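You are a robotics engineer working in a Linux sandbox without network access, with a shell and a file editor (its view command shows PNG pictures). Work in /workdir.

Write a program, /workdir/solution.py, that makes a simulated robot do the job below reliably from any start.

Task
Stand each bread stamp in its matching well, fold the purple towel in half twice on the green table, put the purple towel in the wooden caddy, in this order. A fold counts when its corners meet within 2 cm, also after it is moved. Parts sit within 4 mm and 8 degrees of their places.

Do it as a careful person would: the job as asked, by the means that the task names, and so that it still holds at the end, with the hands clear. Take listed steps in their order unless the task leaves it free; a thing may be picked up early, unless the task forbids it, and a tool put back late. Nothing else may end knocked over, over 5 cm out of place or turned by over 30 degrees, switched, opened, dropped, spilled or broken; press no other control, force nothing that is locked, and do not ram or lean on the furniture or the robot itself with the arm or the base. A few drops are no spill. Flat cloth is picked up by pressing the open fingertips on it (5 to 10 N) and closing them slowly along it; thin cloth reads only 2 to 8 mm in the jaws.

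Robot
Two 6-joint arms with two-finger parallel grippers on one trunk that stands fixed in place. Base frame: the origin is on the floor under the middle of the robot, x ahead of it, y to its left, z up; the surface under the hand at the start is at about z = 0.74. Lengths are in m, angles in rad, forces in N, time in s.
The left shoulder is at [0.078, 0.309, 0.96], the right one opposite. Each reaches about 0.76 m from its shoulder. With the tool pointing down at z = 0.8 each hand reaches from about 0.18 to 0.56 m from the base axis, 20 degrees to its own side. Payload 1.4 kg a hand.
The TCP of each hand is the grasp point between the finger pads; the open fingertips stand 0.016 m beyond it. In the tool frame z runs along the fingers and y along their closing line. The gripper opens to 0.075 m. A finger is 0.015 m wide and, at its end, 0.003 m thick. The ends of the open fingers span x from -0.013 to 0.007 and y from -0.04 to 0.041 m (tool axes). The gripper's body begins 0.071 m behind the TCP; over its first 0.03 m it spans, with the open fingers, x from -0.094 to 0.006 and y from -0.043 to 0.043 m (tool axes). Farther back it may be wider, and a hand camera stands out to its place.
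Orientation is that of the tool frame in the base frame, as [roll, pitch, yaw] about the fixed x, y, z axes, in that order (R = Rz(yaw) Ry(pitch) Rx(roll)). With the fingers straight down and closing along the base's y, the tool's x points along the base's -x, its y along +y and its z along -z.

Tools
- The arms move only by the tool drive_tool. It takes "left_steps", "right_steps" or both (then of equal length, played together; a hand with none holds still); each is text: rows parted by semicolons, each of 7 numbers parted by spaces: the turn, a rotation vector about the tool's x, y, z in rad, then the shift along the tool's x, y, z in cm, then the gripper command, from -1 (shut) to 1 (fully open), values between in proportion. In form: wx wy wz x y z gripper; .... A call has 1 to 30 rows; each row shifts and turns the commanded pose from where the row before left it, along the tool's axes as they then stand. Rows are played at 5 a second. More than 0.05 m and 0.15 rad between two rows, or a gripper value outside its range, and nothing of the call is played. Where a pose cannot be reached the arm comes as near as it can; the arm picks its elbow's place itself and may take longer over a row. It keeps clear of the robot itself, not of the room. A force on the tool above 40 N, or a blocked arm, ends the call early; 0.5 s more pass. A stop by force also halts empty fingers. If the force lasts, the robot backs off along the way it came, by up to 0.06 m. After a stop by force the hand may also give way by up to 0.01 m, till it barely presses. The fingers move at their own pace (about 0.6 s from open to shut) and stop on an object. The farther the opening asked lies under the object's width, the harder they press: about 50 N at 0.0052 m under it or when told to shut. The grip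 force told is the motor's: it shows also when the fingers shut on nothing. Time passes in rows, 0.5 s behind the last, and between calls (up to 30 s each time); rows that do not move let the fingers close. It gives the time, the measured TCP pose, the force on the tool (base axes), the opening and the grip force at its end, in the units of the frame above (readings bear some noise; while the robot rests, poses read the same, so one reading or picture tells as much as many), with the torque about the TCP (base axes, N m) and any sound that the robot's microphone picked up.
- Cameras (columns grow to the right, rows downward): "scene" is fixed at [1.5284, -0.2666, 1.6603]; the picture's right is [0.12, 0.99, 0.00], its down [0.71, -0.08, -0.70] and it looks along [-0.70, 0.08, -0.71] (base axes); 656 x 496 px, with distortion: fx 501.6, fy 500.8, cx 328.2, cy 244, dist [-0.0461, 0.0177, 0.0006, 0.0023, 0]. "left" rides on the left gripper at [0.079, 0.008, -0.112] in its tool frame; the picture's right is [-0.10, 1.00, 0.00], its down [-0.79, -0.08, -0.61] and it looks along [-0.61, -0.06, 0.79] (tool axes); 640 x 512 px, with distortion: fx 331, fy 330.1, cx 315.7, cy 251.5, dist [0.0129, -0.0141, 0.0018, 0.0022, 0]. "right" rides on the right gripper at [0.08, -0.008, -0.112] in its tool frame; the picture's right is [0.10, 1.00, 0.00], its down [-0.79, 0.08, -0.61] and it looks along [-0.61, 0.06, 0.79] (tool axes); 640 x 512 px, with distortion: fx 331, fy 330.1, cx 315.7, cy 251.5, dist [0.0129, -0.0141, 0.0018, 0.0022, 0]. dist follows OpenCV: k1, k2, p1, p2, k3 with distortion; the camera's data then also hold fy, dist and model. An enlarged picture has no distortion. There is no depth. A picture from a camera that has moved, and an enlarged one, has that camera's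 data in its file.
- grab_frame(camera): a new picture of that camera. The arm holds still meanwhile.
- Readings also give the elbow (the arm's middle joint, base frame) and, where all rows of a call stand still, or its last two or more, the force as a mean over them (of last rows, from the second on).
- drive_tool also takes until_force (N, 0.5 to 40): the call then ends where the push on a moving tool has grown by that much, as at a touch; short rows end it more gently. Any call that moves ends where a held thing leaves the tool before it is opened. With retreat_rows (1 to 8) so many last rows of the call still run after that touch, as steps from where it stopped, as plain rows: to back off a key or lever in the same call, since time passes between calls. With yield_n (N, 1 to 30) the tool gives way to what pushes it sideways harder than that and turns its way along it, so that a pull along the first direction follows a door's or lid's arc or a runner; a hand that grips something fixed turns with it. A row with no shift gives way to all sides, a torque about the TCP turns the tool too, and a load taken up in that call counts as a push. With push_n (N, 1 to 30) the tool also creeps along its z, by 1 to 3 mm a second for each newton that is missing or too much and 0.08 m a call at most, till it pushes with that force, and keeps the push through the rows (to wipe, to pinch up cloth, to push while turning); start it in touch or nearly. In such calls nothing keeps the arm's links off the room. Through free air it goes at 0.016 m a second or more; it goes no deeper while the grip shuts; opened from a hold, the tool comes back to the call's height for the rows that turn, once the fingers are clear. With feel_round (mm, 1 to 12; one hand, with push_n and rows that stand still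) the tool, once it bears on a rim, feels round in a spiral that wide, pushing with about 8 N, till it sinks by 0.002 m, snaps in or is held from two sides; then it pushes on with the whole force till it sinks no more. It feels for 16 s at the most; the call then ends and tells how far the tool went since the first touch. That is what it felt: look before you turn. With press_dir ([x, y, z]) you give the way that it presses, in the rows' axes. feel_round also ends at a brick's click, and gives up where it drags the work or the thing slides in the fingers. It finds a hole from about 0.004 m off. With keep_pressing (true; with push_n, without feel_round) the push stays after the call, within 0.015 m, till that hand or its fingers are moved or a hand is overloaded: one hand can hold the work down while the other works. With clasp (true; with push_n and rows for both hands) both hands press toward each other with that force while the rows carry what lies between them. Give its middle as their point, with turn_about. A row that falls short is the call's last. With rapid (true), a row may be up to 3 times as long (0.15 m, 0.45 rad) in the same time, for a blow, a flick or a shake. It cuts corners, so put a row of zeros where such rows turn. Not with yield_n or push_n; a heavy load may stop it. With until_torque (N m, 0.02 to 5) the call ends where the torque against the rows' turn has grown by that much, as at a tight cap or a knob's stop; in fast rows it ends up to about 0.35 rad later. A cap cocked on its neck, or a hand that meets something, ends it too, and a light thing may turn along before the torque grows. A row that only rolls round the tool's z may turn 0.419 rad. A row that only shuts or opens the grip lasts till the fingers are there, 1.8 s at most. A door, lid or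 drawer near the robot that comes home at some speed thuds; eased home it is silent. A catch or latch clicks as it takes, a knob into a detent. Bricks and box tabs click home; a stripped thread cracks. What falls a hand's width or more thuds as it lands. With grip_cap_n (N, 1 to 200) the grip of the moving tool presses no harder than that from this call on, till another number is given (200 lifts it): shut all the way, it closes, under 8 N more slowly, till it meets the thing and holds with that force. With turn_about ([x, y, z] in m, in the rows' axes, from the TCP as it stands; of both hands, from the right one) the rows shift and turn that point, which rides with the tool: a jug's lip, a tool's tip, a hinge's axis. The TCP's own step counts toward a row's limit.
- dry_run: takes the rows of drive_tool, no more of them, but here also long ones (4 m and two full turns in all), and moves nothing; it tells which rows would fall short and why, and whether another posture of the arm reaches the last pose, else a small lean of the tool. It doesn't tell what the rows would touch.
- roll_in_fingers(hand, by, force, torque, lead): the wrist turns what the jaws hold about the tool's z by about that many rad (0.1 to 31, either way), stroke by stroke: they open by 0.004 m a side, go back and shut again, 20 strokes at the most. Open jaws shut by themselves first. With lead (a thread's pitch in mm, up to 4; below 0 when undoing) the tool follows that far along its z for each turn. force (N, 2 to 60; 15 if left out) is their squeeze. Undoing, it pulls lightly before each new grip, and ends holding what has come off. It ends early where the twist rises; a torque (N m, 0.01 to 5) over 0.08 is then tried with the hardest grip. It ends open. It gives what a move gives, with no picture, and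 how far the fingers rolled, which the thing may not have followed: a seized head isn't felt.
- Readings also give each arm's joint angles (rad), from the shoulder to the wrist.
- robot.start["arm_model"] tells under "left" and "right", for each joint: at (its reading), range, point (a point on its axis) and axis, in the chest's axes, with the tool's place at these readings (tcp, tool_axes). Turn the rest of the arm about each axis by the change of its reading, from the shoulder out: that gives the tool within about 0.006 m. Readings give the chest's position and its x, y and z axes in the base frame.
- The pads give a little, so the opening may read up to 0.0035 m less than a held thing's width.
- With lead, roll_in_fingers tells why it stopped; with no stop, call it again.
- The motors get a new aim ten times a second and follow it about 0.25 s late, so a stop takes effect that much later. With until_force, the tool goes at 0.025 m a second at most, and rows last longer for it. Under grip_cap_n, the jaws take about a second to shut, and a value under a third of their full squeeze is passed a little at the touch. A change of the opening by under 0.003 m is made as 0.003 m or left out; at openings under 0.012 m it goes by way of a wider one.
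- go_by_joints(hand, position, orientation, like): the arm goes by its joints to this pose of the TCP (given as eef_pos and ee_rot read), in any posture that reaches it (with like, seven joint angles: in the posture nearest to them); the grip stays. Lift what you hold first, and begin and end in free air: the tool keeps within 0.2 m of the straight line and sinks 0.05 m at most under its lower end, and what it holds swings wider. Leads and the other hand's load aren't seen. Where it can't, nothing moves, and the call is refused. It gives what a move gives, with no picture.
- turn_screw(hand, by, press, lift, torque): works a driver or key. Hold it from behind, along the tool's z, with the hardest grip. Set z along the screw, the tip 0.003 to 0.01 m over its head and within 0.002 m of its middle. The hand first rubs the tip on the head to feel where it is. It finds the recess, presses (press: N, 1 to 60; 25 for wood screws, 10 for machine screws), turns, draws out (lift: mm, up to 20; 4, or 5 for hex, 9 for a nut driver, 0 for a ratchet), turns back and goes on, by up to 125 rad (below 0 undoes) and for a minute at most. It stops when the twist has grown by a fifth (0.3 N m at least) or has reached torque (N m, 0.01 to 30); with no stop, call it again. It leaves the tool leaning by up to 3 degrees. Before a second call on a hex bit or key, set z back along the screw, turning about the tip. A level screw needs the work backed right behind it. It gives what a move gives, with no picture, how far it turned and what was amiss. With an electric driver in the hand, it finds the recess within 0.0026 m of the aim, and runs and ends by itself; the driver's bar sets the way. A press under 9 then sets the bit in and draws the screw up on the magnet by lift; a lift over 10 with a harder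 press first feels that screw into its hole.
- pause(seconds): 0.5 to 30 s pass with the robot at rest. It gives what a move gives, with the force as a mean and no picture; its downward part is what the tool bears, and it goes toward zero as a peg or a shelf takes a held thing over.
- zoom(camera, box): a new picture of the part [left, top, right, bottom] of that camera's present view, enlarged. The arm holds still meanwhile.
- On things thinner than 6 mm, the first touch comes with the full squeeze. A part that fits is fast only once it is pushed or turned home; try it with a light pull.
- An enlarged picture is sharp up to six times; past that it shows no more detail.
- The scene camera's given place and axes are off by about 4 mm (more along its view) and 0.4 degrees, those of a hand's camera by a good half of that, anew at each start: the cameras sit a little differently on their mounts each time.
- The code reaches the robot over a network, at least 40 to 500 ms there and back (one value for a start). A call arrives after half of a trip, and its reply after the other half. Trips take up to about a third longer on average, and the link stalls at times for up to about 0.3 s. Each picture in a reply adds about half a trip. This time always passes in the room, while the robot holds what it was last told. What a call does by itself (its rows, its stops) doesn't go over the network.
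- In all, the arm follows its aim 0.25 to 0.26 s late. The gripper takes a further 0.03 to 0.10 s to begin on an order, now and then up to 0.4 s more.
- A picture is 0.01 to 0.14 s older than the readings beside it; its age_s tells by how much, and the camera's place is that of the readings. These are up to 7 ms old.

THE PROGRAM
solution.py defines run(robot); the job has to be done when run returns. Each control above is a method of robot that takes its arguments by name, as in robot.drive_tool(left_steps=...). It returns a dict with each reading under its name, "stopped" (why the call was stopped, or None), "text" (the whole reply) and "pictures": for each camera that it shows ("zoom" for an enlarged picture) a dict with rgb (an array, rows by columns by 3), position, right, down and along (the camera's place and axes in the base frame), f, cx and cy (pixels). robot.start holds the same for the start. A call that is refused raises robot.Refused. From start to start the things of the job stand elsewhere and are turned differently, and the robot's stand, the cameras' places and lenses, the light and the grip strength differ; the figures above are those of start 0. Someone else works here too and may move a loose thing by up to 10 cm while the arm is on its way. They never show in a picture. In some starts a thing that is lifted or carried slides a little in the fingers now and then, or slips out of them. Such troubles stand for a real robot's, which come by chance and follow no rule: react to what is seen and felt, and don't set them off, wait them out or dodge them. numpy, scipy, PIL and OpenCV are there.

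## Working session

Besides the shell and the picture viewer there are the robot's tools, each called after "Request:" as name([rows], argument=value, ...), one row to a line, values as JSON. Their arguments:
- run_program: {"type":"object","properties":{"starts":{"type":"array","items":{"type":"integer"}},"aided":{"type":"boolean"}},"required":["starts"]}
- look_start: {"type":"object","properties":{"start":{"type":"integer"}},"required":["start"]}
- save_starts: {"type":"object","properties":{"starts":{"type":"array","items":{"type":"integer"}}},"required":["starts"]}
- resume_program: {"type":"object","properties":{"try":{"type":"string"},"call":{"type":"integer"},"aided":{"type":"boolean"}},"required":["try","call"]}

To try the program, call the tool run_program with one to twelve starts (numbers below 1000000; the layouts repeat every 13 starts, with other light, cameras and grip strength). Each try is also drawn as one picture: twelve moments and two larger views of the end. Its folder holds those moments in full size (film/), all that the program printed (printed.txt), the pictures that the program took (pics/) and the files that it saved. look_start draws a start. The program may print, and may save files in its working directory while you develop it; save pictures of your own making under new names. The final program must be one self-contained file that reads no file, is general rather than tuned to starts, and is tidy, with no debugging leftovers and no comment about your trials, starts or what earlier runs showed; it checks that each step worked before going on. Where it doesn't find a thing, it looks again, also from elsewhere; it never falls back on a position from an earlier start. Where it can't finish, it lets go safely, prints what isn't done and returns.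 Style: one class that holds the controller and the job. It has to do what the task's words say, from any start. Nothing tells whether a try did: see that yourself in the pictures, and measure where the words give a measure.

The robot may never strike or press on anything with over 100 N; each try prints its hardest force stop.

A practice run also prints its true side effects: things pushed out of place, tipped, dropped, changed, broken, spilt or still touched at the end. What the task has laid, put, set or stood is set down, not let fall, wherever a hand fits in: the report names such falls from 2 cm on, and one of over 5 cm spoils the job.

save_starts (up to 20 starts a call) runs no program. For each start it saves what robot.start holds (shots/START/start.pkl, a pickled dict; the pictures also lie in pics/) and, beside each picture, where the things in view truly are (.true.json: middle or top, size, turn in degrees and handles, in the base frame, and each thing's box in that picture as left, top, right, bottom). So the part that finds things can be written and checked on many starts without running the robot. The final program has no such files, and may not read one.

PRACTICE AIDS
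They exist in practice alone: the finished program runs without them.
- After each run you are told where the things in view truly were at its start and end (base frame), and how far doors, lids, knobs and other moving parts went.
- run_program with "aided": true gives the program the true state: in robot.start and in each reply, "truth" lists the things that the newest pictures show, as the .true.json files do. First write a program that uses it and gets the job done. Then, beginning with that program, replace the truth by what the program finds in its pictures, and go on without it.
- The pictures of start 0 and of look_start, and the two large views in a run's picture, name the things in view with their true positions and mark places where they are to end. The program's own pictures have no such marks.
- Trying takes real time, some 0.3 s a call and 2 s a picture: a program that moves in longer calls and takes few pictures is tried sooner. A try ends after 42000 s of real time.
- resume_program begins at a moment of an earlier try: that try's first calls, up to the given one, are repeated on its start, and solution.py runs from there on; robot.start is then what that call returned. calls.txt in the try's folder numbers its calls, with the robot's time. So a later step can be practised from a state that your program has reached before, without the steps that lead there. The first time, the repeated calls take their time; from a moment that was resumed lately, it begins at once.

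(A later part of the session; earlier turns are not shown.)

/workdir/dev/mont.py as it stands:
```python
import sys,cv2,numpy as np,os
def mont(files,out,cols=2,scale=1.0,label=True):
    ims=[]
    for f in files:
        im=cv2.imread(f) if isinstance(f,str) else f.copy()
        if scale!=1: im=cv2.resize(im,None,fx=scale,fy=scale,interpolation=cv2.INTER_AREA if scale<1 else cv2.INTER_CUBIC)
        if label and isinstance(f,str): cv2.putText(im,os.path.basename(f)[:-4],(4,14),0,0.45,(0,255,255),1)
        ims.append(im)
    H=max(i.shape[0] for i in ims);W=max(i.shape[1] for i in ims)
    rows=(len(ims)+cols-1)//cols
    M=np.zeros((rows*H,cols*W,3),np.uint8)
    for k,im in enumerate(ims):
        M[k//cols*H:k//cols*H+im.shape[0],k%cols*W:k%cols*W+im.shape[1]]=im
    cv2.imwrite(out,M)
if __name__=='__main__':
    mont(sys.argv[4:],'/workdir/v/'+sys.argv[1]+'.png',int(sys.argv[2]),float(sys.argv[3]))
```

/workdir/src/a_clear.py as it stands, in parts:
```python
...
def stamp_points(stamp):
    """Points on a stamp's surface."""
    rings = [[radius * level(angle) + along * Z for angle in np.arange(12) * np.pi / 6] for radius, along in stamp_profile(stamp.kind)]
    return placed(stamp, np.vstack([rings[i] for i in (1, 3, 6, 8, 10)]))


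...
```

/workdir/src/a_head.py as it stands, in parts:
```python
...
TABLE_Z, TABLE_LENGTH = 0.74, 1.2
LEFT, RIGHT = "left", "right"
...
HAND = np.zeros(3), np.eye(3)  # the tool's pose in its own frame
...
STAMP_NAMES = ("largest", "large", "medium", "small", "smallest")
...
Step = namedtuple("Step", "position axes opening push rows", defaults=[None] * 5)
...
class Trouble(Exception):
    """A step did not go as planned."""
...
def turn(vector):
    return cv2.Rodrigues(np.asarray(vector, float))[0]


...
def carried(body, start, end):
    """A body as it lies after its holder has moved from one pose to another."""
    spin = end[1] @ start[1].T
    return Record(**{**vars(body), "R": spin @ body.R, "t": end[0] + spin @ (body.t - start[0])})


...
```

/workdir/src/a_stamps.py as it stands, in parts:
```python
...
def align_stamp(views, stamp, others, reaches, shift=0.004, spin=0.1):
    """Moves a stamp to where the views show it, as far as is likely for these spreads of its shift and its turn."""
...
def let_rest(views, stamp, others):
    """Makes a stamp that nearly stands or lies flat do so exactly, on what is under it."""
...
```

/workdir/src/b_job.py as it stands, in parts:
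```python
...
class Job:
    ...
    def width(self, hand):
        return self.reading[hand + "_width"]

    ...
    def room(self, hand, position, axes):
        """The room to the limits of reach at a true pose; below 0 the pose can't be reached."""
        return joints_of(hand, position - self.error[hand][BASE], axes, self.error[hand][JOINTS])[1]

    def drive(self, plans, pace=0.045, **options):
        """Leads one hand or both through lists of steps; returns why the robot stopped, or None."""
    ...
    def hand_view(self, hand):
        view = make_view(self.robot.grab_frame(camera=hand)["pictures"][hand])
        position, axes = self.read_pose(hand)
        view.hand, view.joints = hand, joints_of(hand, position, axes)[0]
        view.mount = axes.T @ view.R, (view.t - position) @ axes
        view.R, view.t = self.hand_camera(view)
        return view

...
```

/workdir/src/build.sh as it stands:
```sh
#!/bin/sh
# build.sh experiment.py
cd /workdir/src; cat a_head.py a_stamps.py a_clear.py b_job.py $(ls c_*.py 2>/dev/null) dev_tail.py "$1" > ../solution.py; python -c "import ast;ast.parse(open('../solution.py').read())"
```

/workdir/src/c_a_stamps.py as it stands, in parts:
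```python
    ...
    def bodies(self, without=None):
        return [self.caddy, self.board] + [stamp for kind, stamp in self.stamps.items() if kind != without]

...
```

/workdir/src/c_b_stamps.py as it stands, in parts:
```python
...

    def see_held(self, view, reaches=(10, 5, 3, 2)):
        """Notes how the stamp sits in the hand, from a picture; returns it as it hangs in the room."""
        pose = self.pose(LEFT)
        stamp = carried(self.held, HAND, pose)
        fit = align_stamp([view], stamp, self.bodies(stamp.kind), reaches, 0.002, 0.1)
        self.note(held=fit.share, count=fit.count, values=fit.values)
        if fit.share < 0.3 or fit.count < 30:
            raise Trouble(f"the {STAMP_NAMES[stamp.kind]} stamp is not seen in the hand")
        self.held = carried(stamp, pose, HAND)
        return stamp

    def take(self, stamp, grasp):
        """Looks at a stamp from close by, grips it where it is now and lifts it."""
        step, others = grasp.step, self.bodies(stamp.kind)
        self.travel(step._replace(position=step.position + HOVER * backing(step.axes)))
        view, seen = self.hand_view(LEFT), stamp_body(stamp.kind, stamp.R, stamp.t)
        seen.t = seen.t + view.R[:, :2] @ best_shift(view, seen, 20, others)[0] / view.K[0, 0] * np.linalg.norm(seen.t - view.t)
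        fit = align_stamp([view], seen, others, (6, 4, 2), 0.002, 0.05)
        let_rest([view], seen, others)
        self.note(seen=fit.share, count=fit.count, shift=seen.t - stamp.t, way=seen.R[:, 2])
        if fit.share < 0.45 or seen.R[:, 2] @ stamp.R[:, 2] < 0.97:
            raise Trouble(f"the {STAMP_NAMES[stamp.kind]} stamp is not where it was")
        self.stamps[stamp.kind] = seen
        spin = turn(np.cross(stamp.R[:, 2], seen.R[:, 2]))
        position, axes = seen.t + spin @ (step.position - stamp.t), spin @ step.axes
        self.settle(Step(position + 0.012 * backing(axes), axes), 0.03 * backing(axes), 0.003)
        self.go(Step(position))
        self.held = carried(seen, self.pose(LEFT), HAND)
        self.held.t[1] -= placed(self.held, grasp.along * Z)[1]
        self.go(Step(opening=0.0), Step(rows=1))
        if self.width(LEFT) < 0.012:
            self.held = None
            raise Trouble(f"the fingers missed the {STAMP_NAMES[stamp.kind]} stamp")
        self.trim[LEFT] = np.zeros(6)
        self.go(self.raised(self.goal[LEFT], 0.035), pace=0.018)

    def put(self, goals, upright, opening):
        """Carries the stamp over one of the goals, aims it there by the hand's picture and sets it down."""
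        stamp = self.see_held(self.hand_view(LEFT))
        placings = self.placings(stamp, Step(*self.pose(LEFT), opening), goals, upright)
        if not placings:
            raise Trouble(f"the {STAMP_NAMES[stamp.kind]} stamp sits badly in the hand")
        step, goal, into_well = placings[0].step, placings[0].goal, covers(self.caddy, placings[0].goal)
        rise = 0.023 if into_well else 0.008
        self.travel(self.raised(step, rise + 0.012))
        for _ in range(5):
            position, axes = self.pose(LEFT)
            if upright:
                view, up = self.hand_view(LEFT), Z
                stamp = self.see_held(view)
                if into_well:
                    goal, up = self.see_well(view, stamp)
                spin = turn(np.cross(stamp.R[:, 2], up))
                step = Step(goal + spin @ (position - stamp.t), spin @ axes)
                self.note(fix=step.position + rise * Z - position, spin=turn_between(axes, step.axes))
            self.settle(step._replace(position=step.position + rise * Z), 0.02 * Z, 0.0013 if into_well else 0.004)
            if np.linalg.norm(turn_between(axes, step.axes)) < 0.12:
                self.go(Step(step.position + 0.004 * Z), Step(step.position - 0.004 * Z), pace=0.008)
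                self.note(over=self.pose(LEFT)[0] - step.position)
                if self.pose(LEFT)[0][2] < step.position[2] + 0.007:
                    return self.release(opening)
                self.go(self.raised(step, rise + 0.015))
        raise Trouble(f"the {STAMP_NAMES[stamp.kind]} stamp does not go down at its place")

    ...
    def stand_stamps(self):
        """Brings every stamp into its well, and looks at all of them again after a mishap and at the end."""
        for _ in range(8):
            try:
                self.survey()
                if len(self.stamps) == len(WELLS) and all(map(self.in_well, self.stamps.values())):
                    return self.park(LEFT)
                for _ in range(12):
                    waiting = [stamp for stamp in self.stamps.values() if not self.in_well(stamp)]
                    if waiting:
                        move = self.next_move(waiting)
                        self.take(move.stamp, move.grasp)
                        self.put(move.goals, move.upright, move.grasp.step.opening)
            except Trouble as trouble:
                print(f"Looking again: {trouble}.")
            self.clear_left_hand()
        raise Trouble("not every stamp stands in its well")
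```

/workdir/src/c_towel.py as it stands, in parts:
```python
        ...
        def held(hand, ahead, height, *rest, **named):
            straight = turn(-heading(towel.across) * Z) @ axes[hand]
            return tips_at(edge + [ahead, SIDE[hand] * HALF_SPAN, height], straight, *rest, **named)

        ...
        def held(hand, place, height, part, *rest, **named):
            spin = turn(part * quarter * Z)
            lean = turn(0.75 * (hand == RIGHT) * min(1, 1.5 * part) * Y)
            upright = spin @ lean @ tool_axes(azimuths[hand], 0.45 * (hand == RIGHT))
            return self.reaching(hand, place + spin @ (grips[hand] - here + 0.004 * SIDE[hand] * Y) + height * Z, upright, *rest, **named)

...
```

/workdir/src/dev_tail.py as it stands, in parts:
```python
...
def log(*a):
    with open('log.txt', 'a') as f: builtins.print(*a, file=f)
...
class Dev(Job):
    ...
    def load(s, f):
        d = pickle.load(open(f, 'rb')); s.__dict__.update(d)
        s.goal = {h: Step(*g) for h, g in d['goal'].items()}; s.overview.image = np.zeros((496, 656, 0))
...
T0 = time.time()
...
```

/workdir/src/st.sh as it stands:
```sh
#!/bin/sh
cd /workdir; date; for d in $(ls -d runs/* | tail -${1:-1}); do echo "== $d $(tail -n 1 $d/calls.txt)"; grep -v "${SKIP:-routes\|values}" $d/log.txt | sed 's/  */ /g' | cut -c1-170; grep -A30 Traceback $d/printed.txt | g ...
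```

Request:
run_program(starts=[5,10], aided=true)

```text
start 5: the program crashed; ended at 239 s after 133 calls; force stops 0; side effects: none; picture: runs/073_start5/film.png
truly, at the start (base frame, m): wooden caddy middle [0.52, 0.24, 0.755], turned 90.0 degrees; smallest bread stamp middle [0.541, 0.426, 0.796], turned -157.0 degrees; small bread stamp middle [0.774, 0.491, 0.755], turned -108.0 degrees; medium bread stamp middle [0.383, 0.438, 0.796], turned 47.0 degrees; large bread stamp middle [0.475, 0.438, 0.796], turned -77.0 degrees; largest bread stamp middle [0.6, 0.453, 0.796], turned 92.0 degrees; purple towel middle [0.511, -0.275, 0.74], its own corners [[0.678, -0.043, 0.741], [0.361, -0.037, 0.742], [0.35, -0.497, 0.734], [0.667, -0.501, 0.73]], 100% lying open; green table top [0.72, 0.12, 0.74], turned 90.0 degrees; wooden caddy top [0.52, 0.204, 0.748], turned 90.0 degrees; stamp board middle [0.536, 0.451, 0.745], turned 92.0 degrees
truly, at the end (base frame, m): wooden caddy middle [0.52, 0.24, 0.755], turned 90.0 degrees; smallest bread stamp middle [0.636, 0.341, 0.794], turned -127.0 degrees; small bread stamp middle [0.774, 0.491, 0.755], turned -108.0 degrees; medium bread stamp middle [0.539, 0.34, 0.794], turned 57.0 degrees; large bread stamp middle [0.482, 0.341, 0.794], turned -97.0 degrees; largest bread stamp middle [0.417, 0.341, 0.794], turned 142.0 degrees; purple towel middle [0.511, -0.275, 0.74], its own corners [[0.678, -0.043, 0.741], [0.361, -0.037, 0.742], [0.35, -0.497, 0.734], [0.667, -0.501, 0.73]], 100% lying open; green table top [0.72, 0.12, 0.74], turned 90.0 degrees; wooden caddy top [0.52, 0.204, 0.748], turned 90.0 degrees; stamp board middle [0.536, 0.451, 0.745], turned 92.0 degrees
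Looking again: the left hand can't reach that far.
Looking again: the left hand can't reach that far.
Looking again: the left hand can't reach that far.
Looking again: the left hand can't reach that far.
Looking again: the left hand can't reach that far.
Looking again: the left hand can't reach that far.
Looking again: the left hand can't reach that far.
Looking again: the left hand can't reach that far.
Traceback (most recent call last):
  File "solution.py", line 1496, in run
    j = Dev(robot); j.calibrate(); j.stand_stamps(); log('real', time.time() - T0)
                                   ~~~~~~~~~~~~~~^^
  File "solution.py", line 1188, in stand_stamps
    raise Trouble("not every stamp stands in its well")
<run_path>.Trouble: not every stamp stands in its well

start 10: the program crashed; ended at 148 s after 89 calls; force stops 0; side effects: bc smallest is still touched; picture: runs/073_start10/film.png
truly, at the start (base frame, m): wooden caddy middle [0.52, 0.19, 0.755], turned 90.0 degrees; smallest bread stamp middle [0.746, 0.449, 0.754], turned -86.0 degrees; small bread stamp middle [0.683, 0.369, 0.796], turned -169.0 degrees; medium bread stamp middle [0.367, 0.536, 0.757], turned -117.0 degrees; large bread stamp middle [0.476, 0.4, 0.796], turned 90.0 degrees; largest bread stamp middle [0.589, 0.459, 0.792], turned 58.0 degrees; purple towel middle [0.505, -0.321, 0.74], its own corners [[0.63, -0.064, 0.741], [0.316, -0.112, 0.742], [0.384, -0.554, 0.713], [0.697, -0.521, 0.741]], 100% lying open; green table top [0.72, 0.07, 0.74], turned 90.0 degrees; wooden caddy top [0.52, 0.154, 0.748], turned 90.0 degrees; stamp board middle [0.54, 0.4, 0.745], turned 90.0 degrees
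truly, at the end (base frame, m): wooden caddy middle [0.52, 0.19, 0.755], turned 90.0 degrees; smallest bread stamp middle [0.741, 0.448, 0.772], turned -96.0 degrees; small bread stamp middle [0.59, 0.291, 0.794], turned 151.0 degrees; medium bread stamp middle [0.538, 0.291, 0.794], turned -61.0 degrees; large bread stamp middle [0.481, 0.292, 0.794], turned 71.0 degrees; largest bread stamp middle [0.416, 0.29, 0.794], turned 60.0 degrees; purple towel middle [0.505, -0.321, 0.74], its own corners [[0.63, -0.064, 0.741], [0.316, -0.112, 0.742], [0.384, -0.554, 0.713], [0.697, -0.521, 0.741]], 100% lying open; green table top [0.72, 0.07, 0.74], turned 90.0 degrees; wooden caddy top [0.52, 0.154, 0.748], turned 90.0 degrees; stamp board middle [0.536, 0.399, 0.745], turned 90.0 degrees; warmer cover middle [0.835, 0.433, 0.422], turned 90.0 degrees; cover board middle [0.835, 0.405, 0.37], turned 90.0 degrees
Looking again: the smallest stamp is not seen in the hand.
Traceback (most recent call last):
  File "solution.py", line 1496, in run
    j = Dev(robot); j.calibrate(); j.stand_stamps(); log('real', time.time() - T0)
                                   ~~~~~~~~~~~~~~^^
  File "solution.py", line 1187, in stand_stamps
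    self.clear_left_hand()
    ~~~~~~~~~~~~~~~~~~~~^^
  File "solution.py", line 1163, in clear_left_hand
    self.drive({LEFT: [Step(self.goal[LEFT].position - 0.15 * Z)]}, until_force=8)
    ~~~~~~~~~~^^^^^^^^^^^^^^^^^^^^^^^^^^^^^^^^^^^^^^^^^^^^^^^^^^^^^^^^^^^^^^^^^^^^
  File "solution.py", line 1417, in drive
    r = super().drive(*a, **k)
  File "solution.py", line 703, in drive
    raise Trouble(f"the {hand} hand can't reach that far")
<run_path>.Trouble: the left hand can't reach that far
```

```bash
cd /workdir; SKIP='routes\|values\|score' sh src/st.sh 2
```

```text
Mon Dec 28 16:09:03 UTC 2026
== runs/073_start10 89 147.6 s grab_frame
CAL off [0.0015 0.0008 0. ] yaw 0.0006933412046993178 corner [ 0.3215 -0.5312 0.74 ] chi 0.48 83 [ 2 0 0 -14 -11 -6 -3 3 0 -4 -1 0 0 1 -3] [ 1 0 0 -18 13 -9 -5 2 -2 1 -1 
SURVEY board [ 0.8 0.6 -5. ] -0.0 0.0
 found #23 t 42.5 kind 0 est-true [ 0.4 0.3 -1.9] tilt 21.6 22 true-well [172.5 168.1 -2. ] w 0.075
 found #23 t 42.5 kind 4 est-true [ 2.1 -0.7 -0.2] tilt 91.5 91 true-well [109.6 157.9 -40. ] w 0.075
 found #23 t 42.5 kind 3 est-true [ 0.6 0.7 -0. ] tilt 0.0 0 true-well [92.7 78. 2. ] w 0.075
 found #23 t 42.5 kind 2 est-true [ 0.3 -1.9 0.4] tilt 97.2 97 true-well [-171.7 245. -37. ] w 0.075
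 found #23 t 42.5 kind 1 est-true [ 0.1 -0.7 -0. ] tilt 0.0 0 true-well [ -5.1 109. 2. ] w 0.075
TAKE #23 1 cost 0.01 0.066 az 65 tilt 19 real 97
 note #25 seen 0.8679 count 92 shift [0.0001 0.0015 0. ] way [ 0. -0. 1.]
 settle 1 [ 0.6 -0. 3. ]
 held #30 t 53.5 kind 1 est-true [0.2 0.8 0.2] tilt 1.7 1 true-well [ -7.1 109. 28. ] w 0.0253
 held #32 t 55.9 kind 1 est-true [-0.2 -0.1 -0.2] tilt 0.9 1 true-well [-2.1 0. 35. ] w 0.0253
 note #32 fix [ 0.0021 -0. -0.0119] spin [ 0.0013 -0.0193 -0.0004]
 settle 2 [0.3 0.2 0.9]
 note #35 over [-0.0005 0.0001 0.0042]
 release az 46 tilt 20
 SET #37 t 63.5 kind 1 est-true [ 0.1 -1. 0. ] tilt 0.0 0 true-well [-0.1 1. 0. ] w 0.0484
TAKE #37 3 cost 0.32 0.066 az -9 tilt 43 real 150
 note #39 seen 0.9649 count 110 shift [ 0.0026 -0.0011 0. ] way [0. 0. 1.]
 settle 1 [-1.6 0.6 1.9]
 held #44 t 73.5 kind 3 est-true [ 2.4 -2.8 1. ] tilt 2.3 3 true-well [88.7 79. 22. ] w 0.0249
 held #46 t 76.2 kind 3 est-true [-1.2 -0.7 1.2] tilt 1.1 3 true-well [-3.3 4. 30. ] w 0.0249
 note #46 fix [ 0.0044 -0.0058 -0.0067] spin [-0.0047 0.0132 0.0042]
 settle 1 [-0.2 0.3 2.2]
 note #48 over [ 0.0003 0.0002 -0.0004]
 release az -49 tilt 39
 SET #50 t 81.9 kind 3 est-true [ 0.3 -1. 0. ] tilt 0.0 0 true-well [-0.3 1. 0. ] w 0.048
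TAKE #50 0 cost 0.67 0.066 az 72 tilt 25 real 202
 note #52 seen 0.9433 count 133 shift [0.0005 0.0017 0.0021] way [-0.0047 0.3611 0.9325]
 settle 2 [-1.2 -0. -0.6]
 held #58 t 96.7 kind 0 est-true [1.1 1. 1.1] tilt 21.6 22 true-well [169.5 168.1 25. ] w 0.0246
 held #60 t 101.5 kind 0 est-true [-0.1 -0.4 -0.7] tilt 1.0 2 true-well [-2.5 -1.9 35. ] w 0.0246
 note #60 fix [ 0.002 0.0011 -0.0111] spin [ 0.0041 -0.0156 -0.0046]
 settle 2 [ 0.5 -0.2 0.7]
 note #63 over [-0.0003 0.0002 -0.0011]
 release az 71 tilt 45
 SET #65 t 108.8 kind 0 est-true [ 0.5 -0.1 0. ] tilt 0.0 0 true-well [-0.5 0.1 0. ] w 0.0477
TAKE #65 2 cost 0.86 0.066 az 107 tilt -29 real 277
 note #67 seen 0.9209 count 128 shift [-0.0016 0.0016 0. ] way [-0.2874 0.9495 -0.1257]
 settle 1 [-0. 1.2 2.7]
 held #72 t 119.7 kind 2 est-true [0.2 0.5 2. ] tilt 97.8 97 true-well [-172.7 243. -10. ] w 0.0255
 held #75 t 128.4 kind 2 est-true [-1.5 -0.8 -0.1] tilt 1.3 1 true-well [ 1.3 5. 36. ] w 0.0255
 note #75 fix [-0.0012 -0.0054 -0.0119] spin [-0.0043 -0.0201 0.0098]
 settle 2 [0.7 0.1 0.4]
 note #78 over [ 0.0001 -0. 0.0039]
 release az -72 tilt 69
 SET #80 t 135.7 kind 2 est-true [0.7 0. 0. ] tilt 0.0 0 true-well [-0.7 -0. 0. ] w 0.0484
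TAKE #80 4 cost 2.24 0.018 az 7 tilt 49 real 342
 note #82 seen 0.92 count 69 shift [ 0.0049 -0.0008 0. ] way [ 0.9928 0.1171 -0.0267]
 settle 1 [0.6 1.4 2.2]
PRINT Looking again: the smallest stamp is not seen in the hand.
  File "solution.py", line 1163, in clear_left_hand
    self.drive({LEFT: [Step(self.goal[LEFT].position - 0.15 * Z)]}, until_force=8)
  File "solution.py", line 1417, in drive
    r = super().drive(*a, **k)
  File "solution.py", line 703, in drive
    raise Trouble(f"the {hand} hand can't reach that far")
<run_path>.Trouble: the left hand can't reach that far
== runs/073_start5 133 238.8 s drive_tool
CAL off [0.0017 0.0009 0. ] yaw 0.006456122930620967 corner [ 0.3217 -0.4891 0.74 ] chi 0.32 83 [ 1 1 0 7 -11 33 2 4 0 0 0 2 0 -2 -3] [ 0 2 1 -21 -15 -27 -4 -1 -1 0 1 0 -
SURVEY board [-0.5 -0.5 -5. ] 2.4 2.0
 found #23 t 42.8 kind 0 est-true [-1.4 0.1 -0. ] tilt 0.0 0 true-well [184. 112.7 2. ] w 0.0751
 found #23 t 42.8 kind 4 est-true [-1.2 -0.1 -0. ] tilt 0.0 0 true-well [-94.8 84.2 2. ] w 0.0751
 found #23 t 42.8 kind 3 est-true [-0.6 1.1 0.5] tilt 94.4 94 true-well [184.3 149.5 -39. ] w 0.0751
 found #23 t 42.8 kind 2 est-true [-1.5 -2.7 -0. ] tilt 0.0 0 true-well [-155.1 96.9 2. ] w 0.0751
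 found #23 t 42.8 kind 1 est-true [-1.7 -1.4 -0. ] tilt 0.0 0 true-well [-5.5 97.3 2. ] w 0.0751
TAKE #23 4 cost 0.15 0.066 az -34 tilt 31 real 96
 note #25 seen 0.7097 count 66 shift [0.0011 0.0013 0. ] way [ 0. -0. 1.]
 settle 1 [0.9 0.4 3.4]
 held #30 t 55.7 kind 4 est-true [-0.6 1.1 1.4] tilt 3.0 2 true-well [-96.8 84.2 28. ] w 0.0248
 held #32 t 58.3 kind 4 est-true [ 0.3 -0.9 1.1] tilt 1.0 3 true-well [ 0.2 -0.8 35. ] w 0.0248
 note #32 fix [-0.0003 -0.0002 -0.0114] spin [-0.0007 -0.0303 -0.0006]
 settle 2 [-0. 0.4 0.8]
 note #35 over [0.0005 0.001 0.0023]
 release az -4 tilt 30
 SET #37 t 65.4 kind 4 est-true [-0.2 0.8 0. ] tilt 0.0 0 true-well [ 0.2 -0.8 0. ] w 0.0477
TAKE #37 2 cost 0.01 0.066 az -25 tilt 19 real 151
 note #39 seen 0.7979 count 75 shift [-0.0006 0.0042 0. ] way [ 0. -0. 1.]
 settle 1 [0.5 0.7 1.8]
 held #44 t 74.4 kind 2 est-true [-1.3 0.6 0.6] tilt 2.4 3 true-well [-157.1 96.9 32. ] w 0.0248
 held #46 t 78.5 kind 2 est-true [-1.5 -0.7 0.5] tilt 0.4 1 true-well [ 0.9 0.9 36. ] w 0.0248
 note #46 fix [ 0.0008 -0.0017 -0.0119] spin [-0.0058 0.0083 0.0023]
 settle 3 [-0.8 -0.5 0.1]
 note #50 over [-0.0002 0.0014 -0.0008]
 release az -15 tilt 18
 SET #52 t 87.3 kind 2 est-true [-0.9 1.1 0. ] tilt 0.0 0 true-well [ 0.9 -1.1 0. ] w 0.0477
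TAKE #52 1 cost 0.01 0.066 az -21 tilt 19 real 206
 note #54 seen 0.8774 count 93 shift [0.0012 0.002 0. ] way [-0. -0. 1.]
 settle 1 [0. 1. 2.6]
 held #59 t 95.5 kind 1 est-true [-0.5 -0.4 0.7] tilt 1.5 2 true-well [-7.5 97.3 30. ] w 0.0248
 held #61 t 97.8 kind 1 est-true [-1.2 -1. 0.6] tilt 1.8 1 true-well [ 0.5 2.3 36. ] w 0.0248
 note #61 fix [ 0.0001 -0.0024 -0.0132] spin [-0.0092 -0.0297 0.0026]
 settle 2 [-0.2 -0.8 -0.5]
 note #64 over [-0.0005 0.0001 -0.0003]
 release az -40 tilt 20
 SET #66 t 105.1 kind 1 est-true [-1.5 -0.3 0. ] tilt 0.0 0 true-well [1.5 0.3 0. ] w 0.0477
TAKE #66 0 cost 0.07 0.066 az 27 tilt 25 real 262
 note #68 seen 0.8983 count 106 shift [0.0026 0.0023 0. ] way [ 0. -0. 1.]
 settle 1 [ 1. -1.9 3.4]
 held #73 t 114.2 kind 0 est-true [0.7 2.1 1.1] tilt 0.7 1 true-well [184. 111.7 29. ] w 0.0248
 held #75 t 118.6 kind 0 est-true [-0.5 -1. -0.5] tilt 1.6 1 true-well [-1. -1.3 36. ] w 0.0248
 note #75 fix [ 0.0016 0.0018 -0.0126] spin [ 0.0025 -0.0348 -0.0007]
 settle 1 [-0.7 -0.4 -0. ]
 note #77 over [-0.0001 -0.0006 -0.0005]
 release az 77 tilt 25
 SET #79 t 124.4 kind 0 est-true [-1. -0.7 0. ] tilt 0.0 0 true-well [1. 0.7 0. ] w 0.0477
TAKE #79 3 cost 4.60 0.016 az 13 tilt 55 real 310
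 note #81 seen 0.8511 count 40 shift [0.0122 0.0017 0. ] way [ 0.9963 0.0403 -0.0764]
 settle 1 [0.6 1.5 3.1]
PRINT Looking again: the left hand can't reach that far.
SURVEY board [-0.6 -0.5 -5. ] 2.4 2.0
 found #86 t 137.7 kind 0 est-true [-1. -0.7 0. ] tilt 0.0 0 true-well [1. 0.7 0. ] w 0.0751
 found #86 t 137.7 kind 4 est-true [-0.2 0.8 0. ] tilt 0.0 0 true-well [ 0.2 -0.8 0. ] w 0.0751
 found #86 t 137.7 kind 3 est-true [-0.6 1.1 0.5] tilt 94.4 94 true-well [184.3 149.5 -39. ] w 0.0751
 found #86 t 137.7 kind 2 est-true [-0.9 1.1 0. ] tilt 0.0 0 true-well [ 0.9 -1.1 0. ] w 0.0751
 found #86 t 137.7 kind 1 est-true [-1.5 -0.3 0. ] tilt 0.0 0 true-well [1.5 0.3 0. ] w 0.0751
TAKE #86 3 cost 4.59 0.016 az 13 tilt 55 real 342
 note #88 seen 0.7917 count 38 shift [0.0103 0.0019 0. ] way [ 0.9961 0.0437 -0.0764]
 settle 2 [0.7 0.5 3.2]
PRINT Looking again: the left hand can't reach that far.
SURVEY board [-0.6 -0.5 -5. ] 2.4 2.0
 found #94 t 154.2 kind 0 est-true [-1. -0.7 0. ] tilt 0.0 0 true-well [1. 0.7 0. ] w 0.0751
 found #94 t 154.2 kind 4 est-true [-0.2 0.8 0. ] tilt 0.0 0 true-well [ 0.2 -0.8 0. ] w 0.0751
 found #94 t 154.2 kind 3 est-true [-0.6 1.2 0.5] tilt 94.4 94 true-well [184.3 149.5 -39. ] w 0.0751
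 found #94 t 154.2 kind 2 est-true [-0.9 1.1 0. ] tilt 0.0 0 true-well [ 0.9 -1.1 0. ] w 0.0751
 found #94 t 154.2 kind 1 est-true [-1.5 -0.3 0. ] tilt 0.0 0 true-well [1.5 0.3 0. ] w 0.0751
TAKE #94 3 cost 4.60 0.016 az 13 tilt 54 real 374
 note #96 seen 0.8 count 36 shift [0.0127 0.0017 0. ] way [ 0.9963 0.0392 -0.0764]
 settle 1 [0.1 0.6 2.3]
PRINT Looking again: the left hand can't reach that far.
SURVEY board [-0.8 -0.5 -5. ] 2.4 2.0
 found #101 t 169.6 kind 0 est-true [-1. -0.7 0. ] tilt 0.0 0 true-well [1. 0.7 0. ] w 0.0751
 found #101 t 169.6 kind 4 est-true [-0.2 0.8 0. ] tilt 0.0 0 true-well [ 0.2 -0.8 0. ] w 0.0751
 found #101 t 169.6 kind 3 est-true [-0.6 1. 0.5] tilt 94.4 94 true-well [184.3 149.5 -39. ] w 0.0751
 found #101 t 169.6 kind 2 est-true [-0.9 1.1 0. ] tilt 0.0 0 true-well [ 0.9 -1.1 0. ] w 0.0751
 found #101 t 169.6 kind 1 est-true [-1.5 -0.3 0. ] tilt 0.0 0 true-well [1.5 0.3 0. ] w 0.0751
TAKE #101 3 cost 4.60 0.016 az 13 tilt 55 real 399
 note #103 seen 0.8125 count 39 shift [0.0127 0.0012 0. ] way [ 0.9963 0.039 -0.0764]
 settle 1 [ 0. -0.2 1.6]
PRINT Looking again: the left hand can't reach that far.
SURVEY board [-0.6 -0.5 -5. ] 2.4 2.0
 found #108 t 184.4 kind 0 est-true [-1. -0.7 0. ] tilt 0.0 0 true-well [1. 0.7 0. ] w 0.0751
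 found #108 t 184.4 kind 4 est-true [-0.2 0.8 0. ] tilt 0.0 0 true-well [ 0.2 -0.8 0. ] w 0.0751
 found #108 t 184.4 kind 3 est-true [-0.4 1.1 0.5] tilt 94.4 94 true-well [184.3 149.5 -39. ] w 0.0751
 found #108 t 184.4 kind 2 est-true [-0.9 1.1 0. ] tilt 0.0 0 true-well [ 0.9 -1.1 0. ] w 0.0751
 found #108 t 184.4 kind 1 est-true [-1.5 -0.3 0. ] tilt 0.0 0 true-well [1.5 0.3 0. ] w 0.0751
TAKE #108 3 cost 4.60 0.016 az 13 tilt 55 real 429
 note #110 seen 0.7826 count 36 shift [0.0106 0.0019 0. ] way [ 0.9961 0.0448 -0.0764]
 settle 1 [ 1. -0.2 0.9]
PRINT Looking again: the left hand can't reach that far.
SURVEY board [-0.6 -0.5 -5. ] 2.4 2.0
 found #115 t 198.9 kind 0 est-true [-1. -0.7 0. ] tilt 0.0 0 true-well [1. 0.7 0. ] w 0.0751
 found #115 t 198.9 kind 4 est-true [-0.2 0.8 0. ] tilt 0.0 0 true-well [ 0.2 -0.8 0. ] w 0.0751
 found #115 t 198.9 kind 3 est-true [-0.6 1.1 0.5] tilt 94.4 94 true-well [184.3 149.5 -39. ] w 0.0751
 found #115 t 198.9 kind 2 est-true [-0.9 1.1 0. ] tilt 0.0 0 true-well [ 0.9 -1.1 0. ] w 0.0751
 found #115 t 198.9 kind 1 est-true [-1.5 -0.3 0. ] tilt 0.0 0 true-well [1.5 0.3 0. ] w 0.0751
TAKE #115 3 cost 4.59 0.016 az 13 tilt 55 real 464
 note #117 seen 0.8261 count 38 shift [0.011 0.0014 0. ] way [ 0.9962 0.0416 -0.0764]
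 settle 1 [1.3 0.8 2.2]
PRINT Looking again: the left hand can't reach that far.
SURVEY board [-0.5 -0.5 -5. ] 2.4 2.0
 found #122 t 213.2 kind 0 est-true [-1. -0.7 0. ] tilt 0.0 0 true-well [1. 0.7 0. ] w 0.0751
 found #122 t 213.2 kind 4 est-true [-0.2 0.8 0. ] tilt 0.0 0 true-well [ 0.2 -0.8 0. ] w 0.0751
 found #122 t 213.2 kind 3 est-true [-0.5 1.1 0.5] tilt 94.4 94 true-well [184.3 149.5 -39. ] w 0.0751
 found #122 t 213.2 kind 2 est-true [-0.9 1.1 0. ] tilt 0.0 0 true-well [ 0.9 -1.1 0. ] w 0.0751
 found #122 t 213.2 kind 1 est-true [-1.5 -0.3 0. ] tilt 0.0 0 true-well [1.5 0.3 0. ] w 0.0751
TAKE #122 3 cost 4.60 0.016 az 13 tilt 55 real 496
 note #124 seen 0.8222 count 37 shift [0.0123 0.0021 0. ] way [ 0.9963 0.0383 -0.0764]
 settle 1 [0.3 0.2 1.8]
PRINT Looking again: the left hand can't reach that far.
SURVEY board [-0.5 -0.5 -5. ] 2.4 2.0
 found #129 t 228.0 kind 0 est-true [-1. -0.7 0. ] tilt 0.0 0 true-well [1. 0.7 0. ] w 0.0751
 found #129 t 228.0 kind 4 est-true [-0.2 0.8 0. ] tilt 0.0 0 true-well [ 0.2 -0.8 0. ] w 0.0751
 found #129 t 228.0 kind 3 est-true [-0.5 1.1 0.5] tilt 94.4 94 true-well [184.3 149.5 -39. ] w 0.0751
 found #129 t 228.0 kind 2 est-true [-0.9 1.1 0. ] tilt 0.0 0 true-well [ 0.9 -1.1 0. ] w 0.0751
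 found #129 t 228.0 kind 1 est-true [-1.5 -0.3 0. ] tilt 0.0 0 true-well [1.5 0.3 0. ] w 0.0751
TAKE #129 3 cost 4.60 0.016 az 13 tilt 55 real 532
 note #131 seen 0.814 count 35 shift [0.0117 0.0017 0. ] way [ 0.9962 0.0426 -0.0764]
 settle 1 [0.9 0.5 1.3]
PRINT Looking again: the left hand can't reach that far.
  File "solution.py", line 1496, in run
    j = Dev(robot); j.calibrate(); j.stand_stamps(); log('real', time.time() - T0)
  File "solution.py", line 1188, in stand_stamps
    raise Trouble("not every stamp stands in its well")
<run_path>.Trouble: not every stamp stands in its well
```

```bash
cd /workdir; ls runs/073_start10/pics | tail -5; grep -n "held\|#8[0-9]" runs/073_start10/log.txt | tail -12 | cut -c1-200; python dev/mont.py a 2 0.9 $(ls runs/073_start10/pics/*left.png | tail -4 | head -2) $(ls runs/073_start5/pics/081*left.png) runs/073_start10/film/$(ls runs/073_start10/film | tail -1)
```

```text
106_left.png
107_left.json
107_left.png
108_left.json
108_left.png
71:    held #72 t 119.7 kind 2 est-true [0.2 0.5 2. ] tilt 97.8 97 true-well [-172.7  243.   -10. ] w 0.0255
73:  note #75 held 0.3053 count 58 values [-0.0003  0.0014 -0.0006  0.0009  0.0133 -0.0016]
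74:    held #75 t 128.4 kind 2 est-true [-1.5 -0.8 -0.1] tilt 1.3 1 true-well [ 1.3  5.  36. ] w 0.0255
80:  note #80 caddy 0.7031 count 225 values [-0.0013  0.0004  0.0048  0.0012 -0.0001 -0.0015]
81:  note #80 left 0.4444 count 60 values [-0.001   0.0029 -0.0011  0.049   0.0054  0.0015] well [-0.0013  0.0053 -0.001 ]
82:    SET #80 t 135.7 kind 2 est-true [0.7 0.  0. ] tilt 0.0 0 true-well [-0.7 -0.   0. ] w 0.0484
83:TAKE #80 4 cost 2.24 0.018 az 7 tilt 49 real 342
84:  note #80 routes 1 lack -0.0051
85:  note #82 seen 0.92 count 69 shift [ 0.0049 -0.0008  0.    ] way [ 0.9928  0.1171 -0.0267]
87:  note #87 held 0.0 count 0 values [0. 0. 0. 0. 0. 0.]
89:  note #88 held 0.0 count 0 values [0. 0. 0. 0. 0. 0.]
90:  note #89 held 0.0 count 0 values [0. 0. 0. 0. 0. 0.]
```

View /workdir/v/a.png

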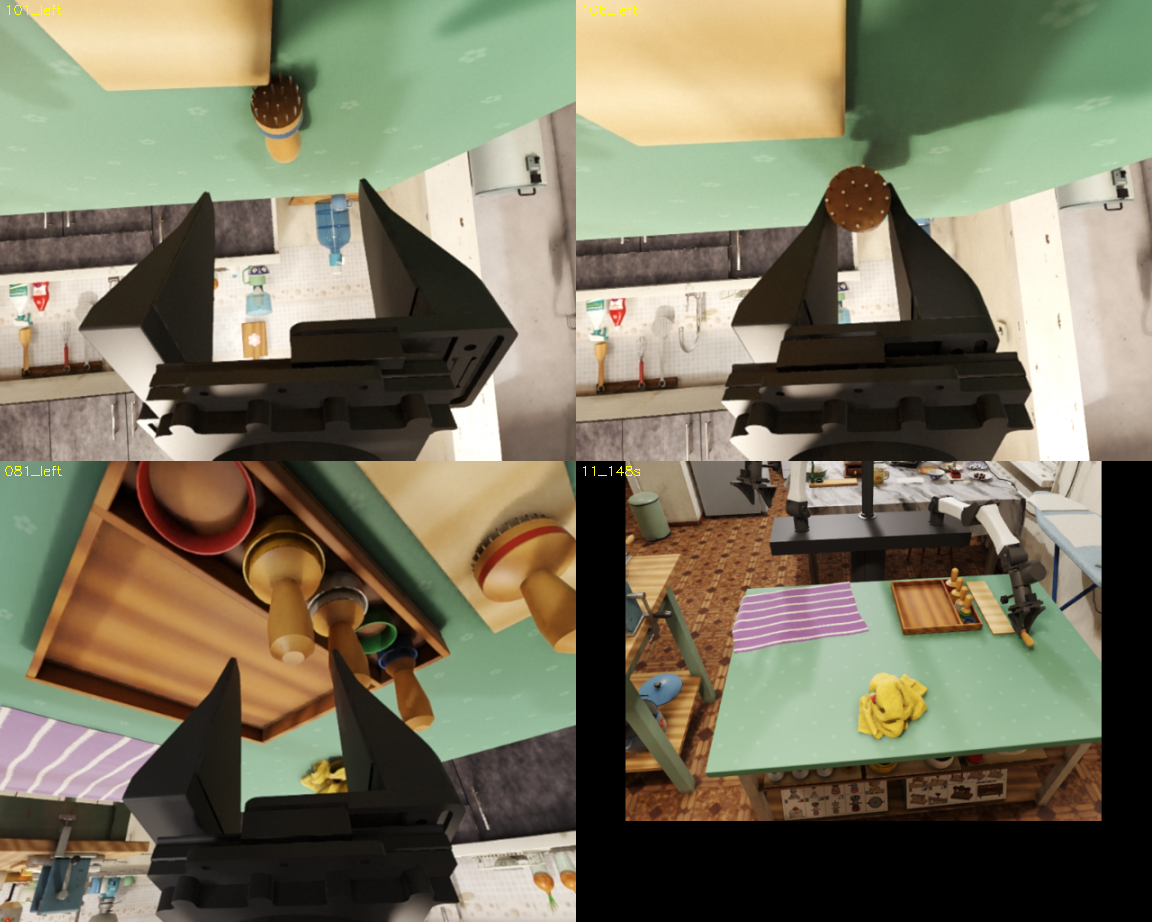

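```bash
cd /workdir; python - <<'EOF'
p='src/c_b_stamps.py'; s=open(p).read()
s=s.replace("""        fit = align_stamp([view], seen, others, (6, 4, 2), 0.002, 0.05)
        let_rest([view], seen, others)
""","""        fit = align_stamp([view], seen, others, (6, 4, 2), 0.002, [0.01, 0.01, 0.05])
""")
old=s[s.index("    def see_held"):s.index("    def take")]
new='''    def see_held(self, view):
        """Notes how the stamp sits in the hand, from a picture; returns it as it hangs in the room."""
        pose, others, fits = self.pose(LEFT), self.bodies(self.held.kind), []
        for swing, slide in product((0, 0.2, -0.2, 0.45, -0.45), (0, 0.008, -0.008, 0.017)):
            stamp = carried(self.held, HAND, (pose[0], pose[1] @ turn(swing * Y)))
            stamp.t = stamp.t - slide * stamp.R[:, 2]
            fit = align_stamp([view], stamp, others, (10, 5, 3, 2), 0.002, 0.1)
            fits.append((fit.share * (fit.count > 25) - 0.1 * abs(swing) - 3 * abs(slide), stamp))
            if fits[0][0] > 0.4:
                break
        share, stamp = max(fits, key=lambda fit: fit[0])
        self.note(held=share, first=fits[0][0], count=fit.count)
        if share < 0.2 or self.width(LEFT) < 0.012:
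            raise Trouble(f"the {STAMP_NAMES[stamp.kind]} stamp is not seen in the hand")
        self.held = carried(stamp, pose, HAND)
        return stamp

'''
s=s.replace(old,new)
s=s.replace("""        stamp = self.see_held(self.hand_view(LEFT))
        placings""","""        stamp = self.see_held(self.hand_view(LEFT)) if upright else carried(self.held, HAND, self.pose(LEFT))
        placings""")
s=s.replace("""            self.drive({LEFT: [Step(self.goal[LEFT].position - 0.15 * Z)]}, until_force=8)
""","""            height = stamp_points(carried(self.held, HAND, self.pose(LEFT)))[:, 2].min() - TABLE_Z
            with suppress(Trouble):
                self.drive({LEFT: [Step(self.goal[LEFT].position - height * Z)]}, until_force=8)
""")
open(p,'w').write(s)
EOF
cat > src/e54.py <<'EOF'
def run(robot):
    j = Dev(robot); j.load('/workdir/runs/073_start5/078_state.pkl'); j.stand_stamps(); log('real', time.time() - T0)
EOF
sed -i 's/        for _ in range(8):/        for _ in range(4):/' src/c_b_stamps.py
sed -n 76,80p runs/073_start5/calls.txt; sh src/build.sh e54.py
```

```text
76 120.8 s drive_tool
77 122.5 s drive_tool
78 124.4 s drive_tool
79 124.5 s grab_frame
80 129.0 s drive_tool
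```

Request:
resume_program(try="073_start5", call=78, aided=true)

```text
start 5: the program crashed; ended at 184 s after 30 calls; force stops 0; side effects: none; picture: runs/074_start5/film.png
truly, at the start (base frame, m): wooden caddy middle [0.52, 0.24, 0.755], turned 90.0 degrees; smallest bread stamp middle [0.541, 0.426, 0.796], turned -157.0 degrees; small bread stamp middle [0.774, 0.491, 0.755], turned -108.0 degrees; medium bread stamp middle [0.383, 0.438, 0.796], turned 47.0 degrees; large bread stamp middle [0.475, 0.438, 0.796], turned -77.0 degrees; largest bread stamp middle [0.6, 0.453, 0.796], turned 92.0 degrees; purple towel middle [0.511, -0.275, 0.74], its own corners [[0.678, -0.043, 0.741], [0.361, -0.037, 0.742], [0.35, -0.497, 0.734], [0.667, -0.501, 0.73]], 100% lying open; green table top [0.72, 0.12, 0.74], turned 90.0 degrees; wooden caddy top [0.52, 0.204, 0.748], turned 90.0 degrees; stamp board middle [0.536, 0.451, 0.745], turned 92.0 degrees
truly, at the end (base frame, m): wooden caddy middle [0.52, 0.24, 0.755], turned 90.0 degrees; smallest bread stamp middle [0.636, 0.341, 0.794], turned -127.0 degrees; small bread stamp middle [0.787, 0.503, 0.755], turned -94.0 degrees; medium bread stamp middle [0.539, 0.34, 0.794], turned 57.0 degrees; large bread stamp middle [0.482, 0.341, 0.794], turned -97.0 degrees; largest bread stamp middle [0.417, 0.341, 0.794], turned 142.0 degrees; purple towel middle [0.511, -0.275, 0.74], its own corners [[0.678, -0.043, 0.741], [0.361, -0.037, 0.742], [0.35, -0.497, 0.734], [0.667, -0.501, 0.73]], 100% lying open; green table top [0.72, 0.12, 0.74], turned 90.0 degrees; wooden caddy top [0.52, 0.204, 0.748], turned 90.0 degrees; stamp board middle [0.536, 0.451, 0.745], turned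 92.0 degrees
Looking again: the fingers missed the small stamp.
Looking again: the small stamp is not where it was.
Looking again: the small stamp is not where it was.
Looking again: the fingers missed the small stamp.
Traceback (most recent call last):
  File "solution.py", line 1503, in run
    j = Dev(robot); j.load('/workdir/runs/073_start5/078_state.pkl'); j.stand_stamps(); log('real', time.time() - T0)
                                                                      ~~~~~~~~~~~~~~^^
  File "solution.py", line 1195, in stand_stamps
    raise Trouble("not every stamp stands in its well")
<run_path>.Trouble: not every stamp stands in its well
```

```bash
cd /workdir; SKIP='routes\|values\|score\|found' sh src/st.sh 1
```

```text
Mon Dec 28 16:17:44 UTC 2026
== runs/074_start5 108 184.2 s drive_tool
SURVEY board [-0.2 -0.5 -5. ] 2.4 2.0
TAKE #3 3 cost 4.58 0.016 az 13 tilt 55 real 270
 note #5 seen 0.8511 count 40 shift [-0.0004 0. 0.0037] way [ 0.9963 0.0535 -0.0671]
 settle 1 [ 1. -0.1 3.4]
PRINT Looking again: the fingers missed the small stamp.
SURVEY board [-0.3 -0.6 -5. ] 2.5 2.0
TAKE #12 3 cost 5.20 0.016 az 15 tilt 58 real 306
 note #14 seen 0.4231 count 11 shift [ 0.0002 -0.001 0.0043] way [ 0.9579 0.2777 -0.0735]
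PRINT Looking again: the small stamp is not where it was.
SURVEY board [-0.4 -0.5 -5. ] 2.4 2.0
TAKE #18 3 cost 5.19 0.016 az 15 tilt 58 real 336
 note #20 seen 0.44 count 11 shift [ 0.0004 -0.0017 0.0042] way [ 0.9561 0.2834 -0.0744]
PRINT Looking again: the small stamp is not where it was.
SURVEY board [-0.4 -0.5 -5. ] 2.4 2.0
TAKE #24 3 cost 5.19 0.016 az 15 tilt 58 real 362
 note #26 seen 0.5 count 11 shift [ 0.0001 -0.0004 0.0049] way [ 0.9613 0.2651 -0.0743]
 settle 1 [ 0.7 -0.8 4. ]
PRINT Looking again: the fingers missed the small stamp.
  File "solution.py", line 1503, in run
    j = Dev(robot); j.load('/workdir/runs/073_start5/078_state.pkl'); j.stand_stamps(); log('real', time.time() - T0)
  File "solution.py", line 1195, in stand_stamps
    raise Trouble("not every stamp stands in its well")
<run_path>.Trouble: not every stamp stands in its well
```

```bash
cd /workdir; ls runs/074_start5/pics/*left.png | head -12 | tr '\n' ' '; grep -n "TEXT" runs/074_start5/log.txt | head; python dev/mont.py a 3 0.8 $(ls runs/074_start5/pics/*left.png | head -9)
```

```text
runs/074_start5/pics/101_left.png runs/074_start5/pics/104_left.png runs/074_start5/pics/112_left.png runs/074_start5/pics/115_left.png runs/074_start5/pics/119_left.png runs/074_start5/pics/122_left.png runs/074_start5/pics/126_left.png runs/074_start5/pics/129_left.png 
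```

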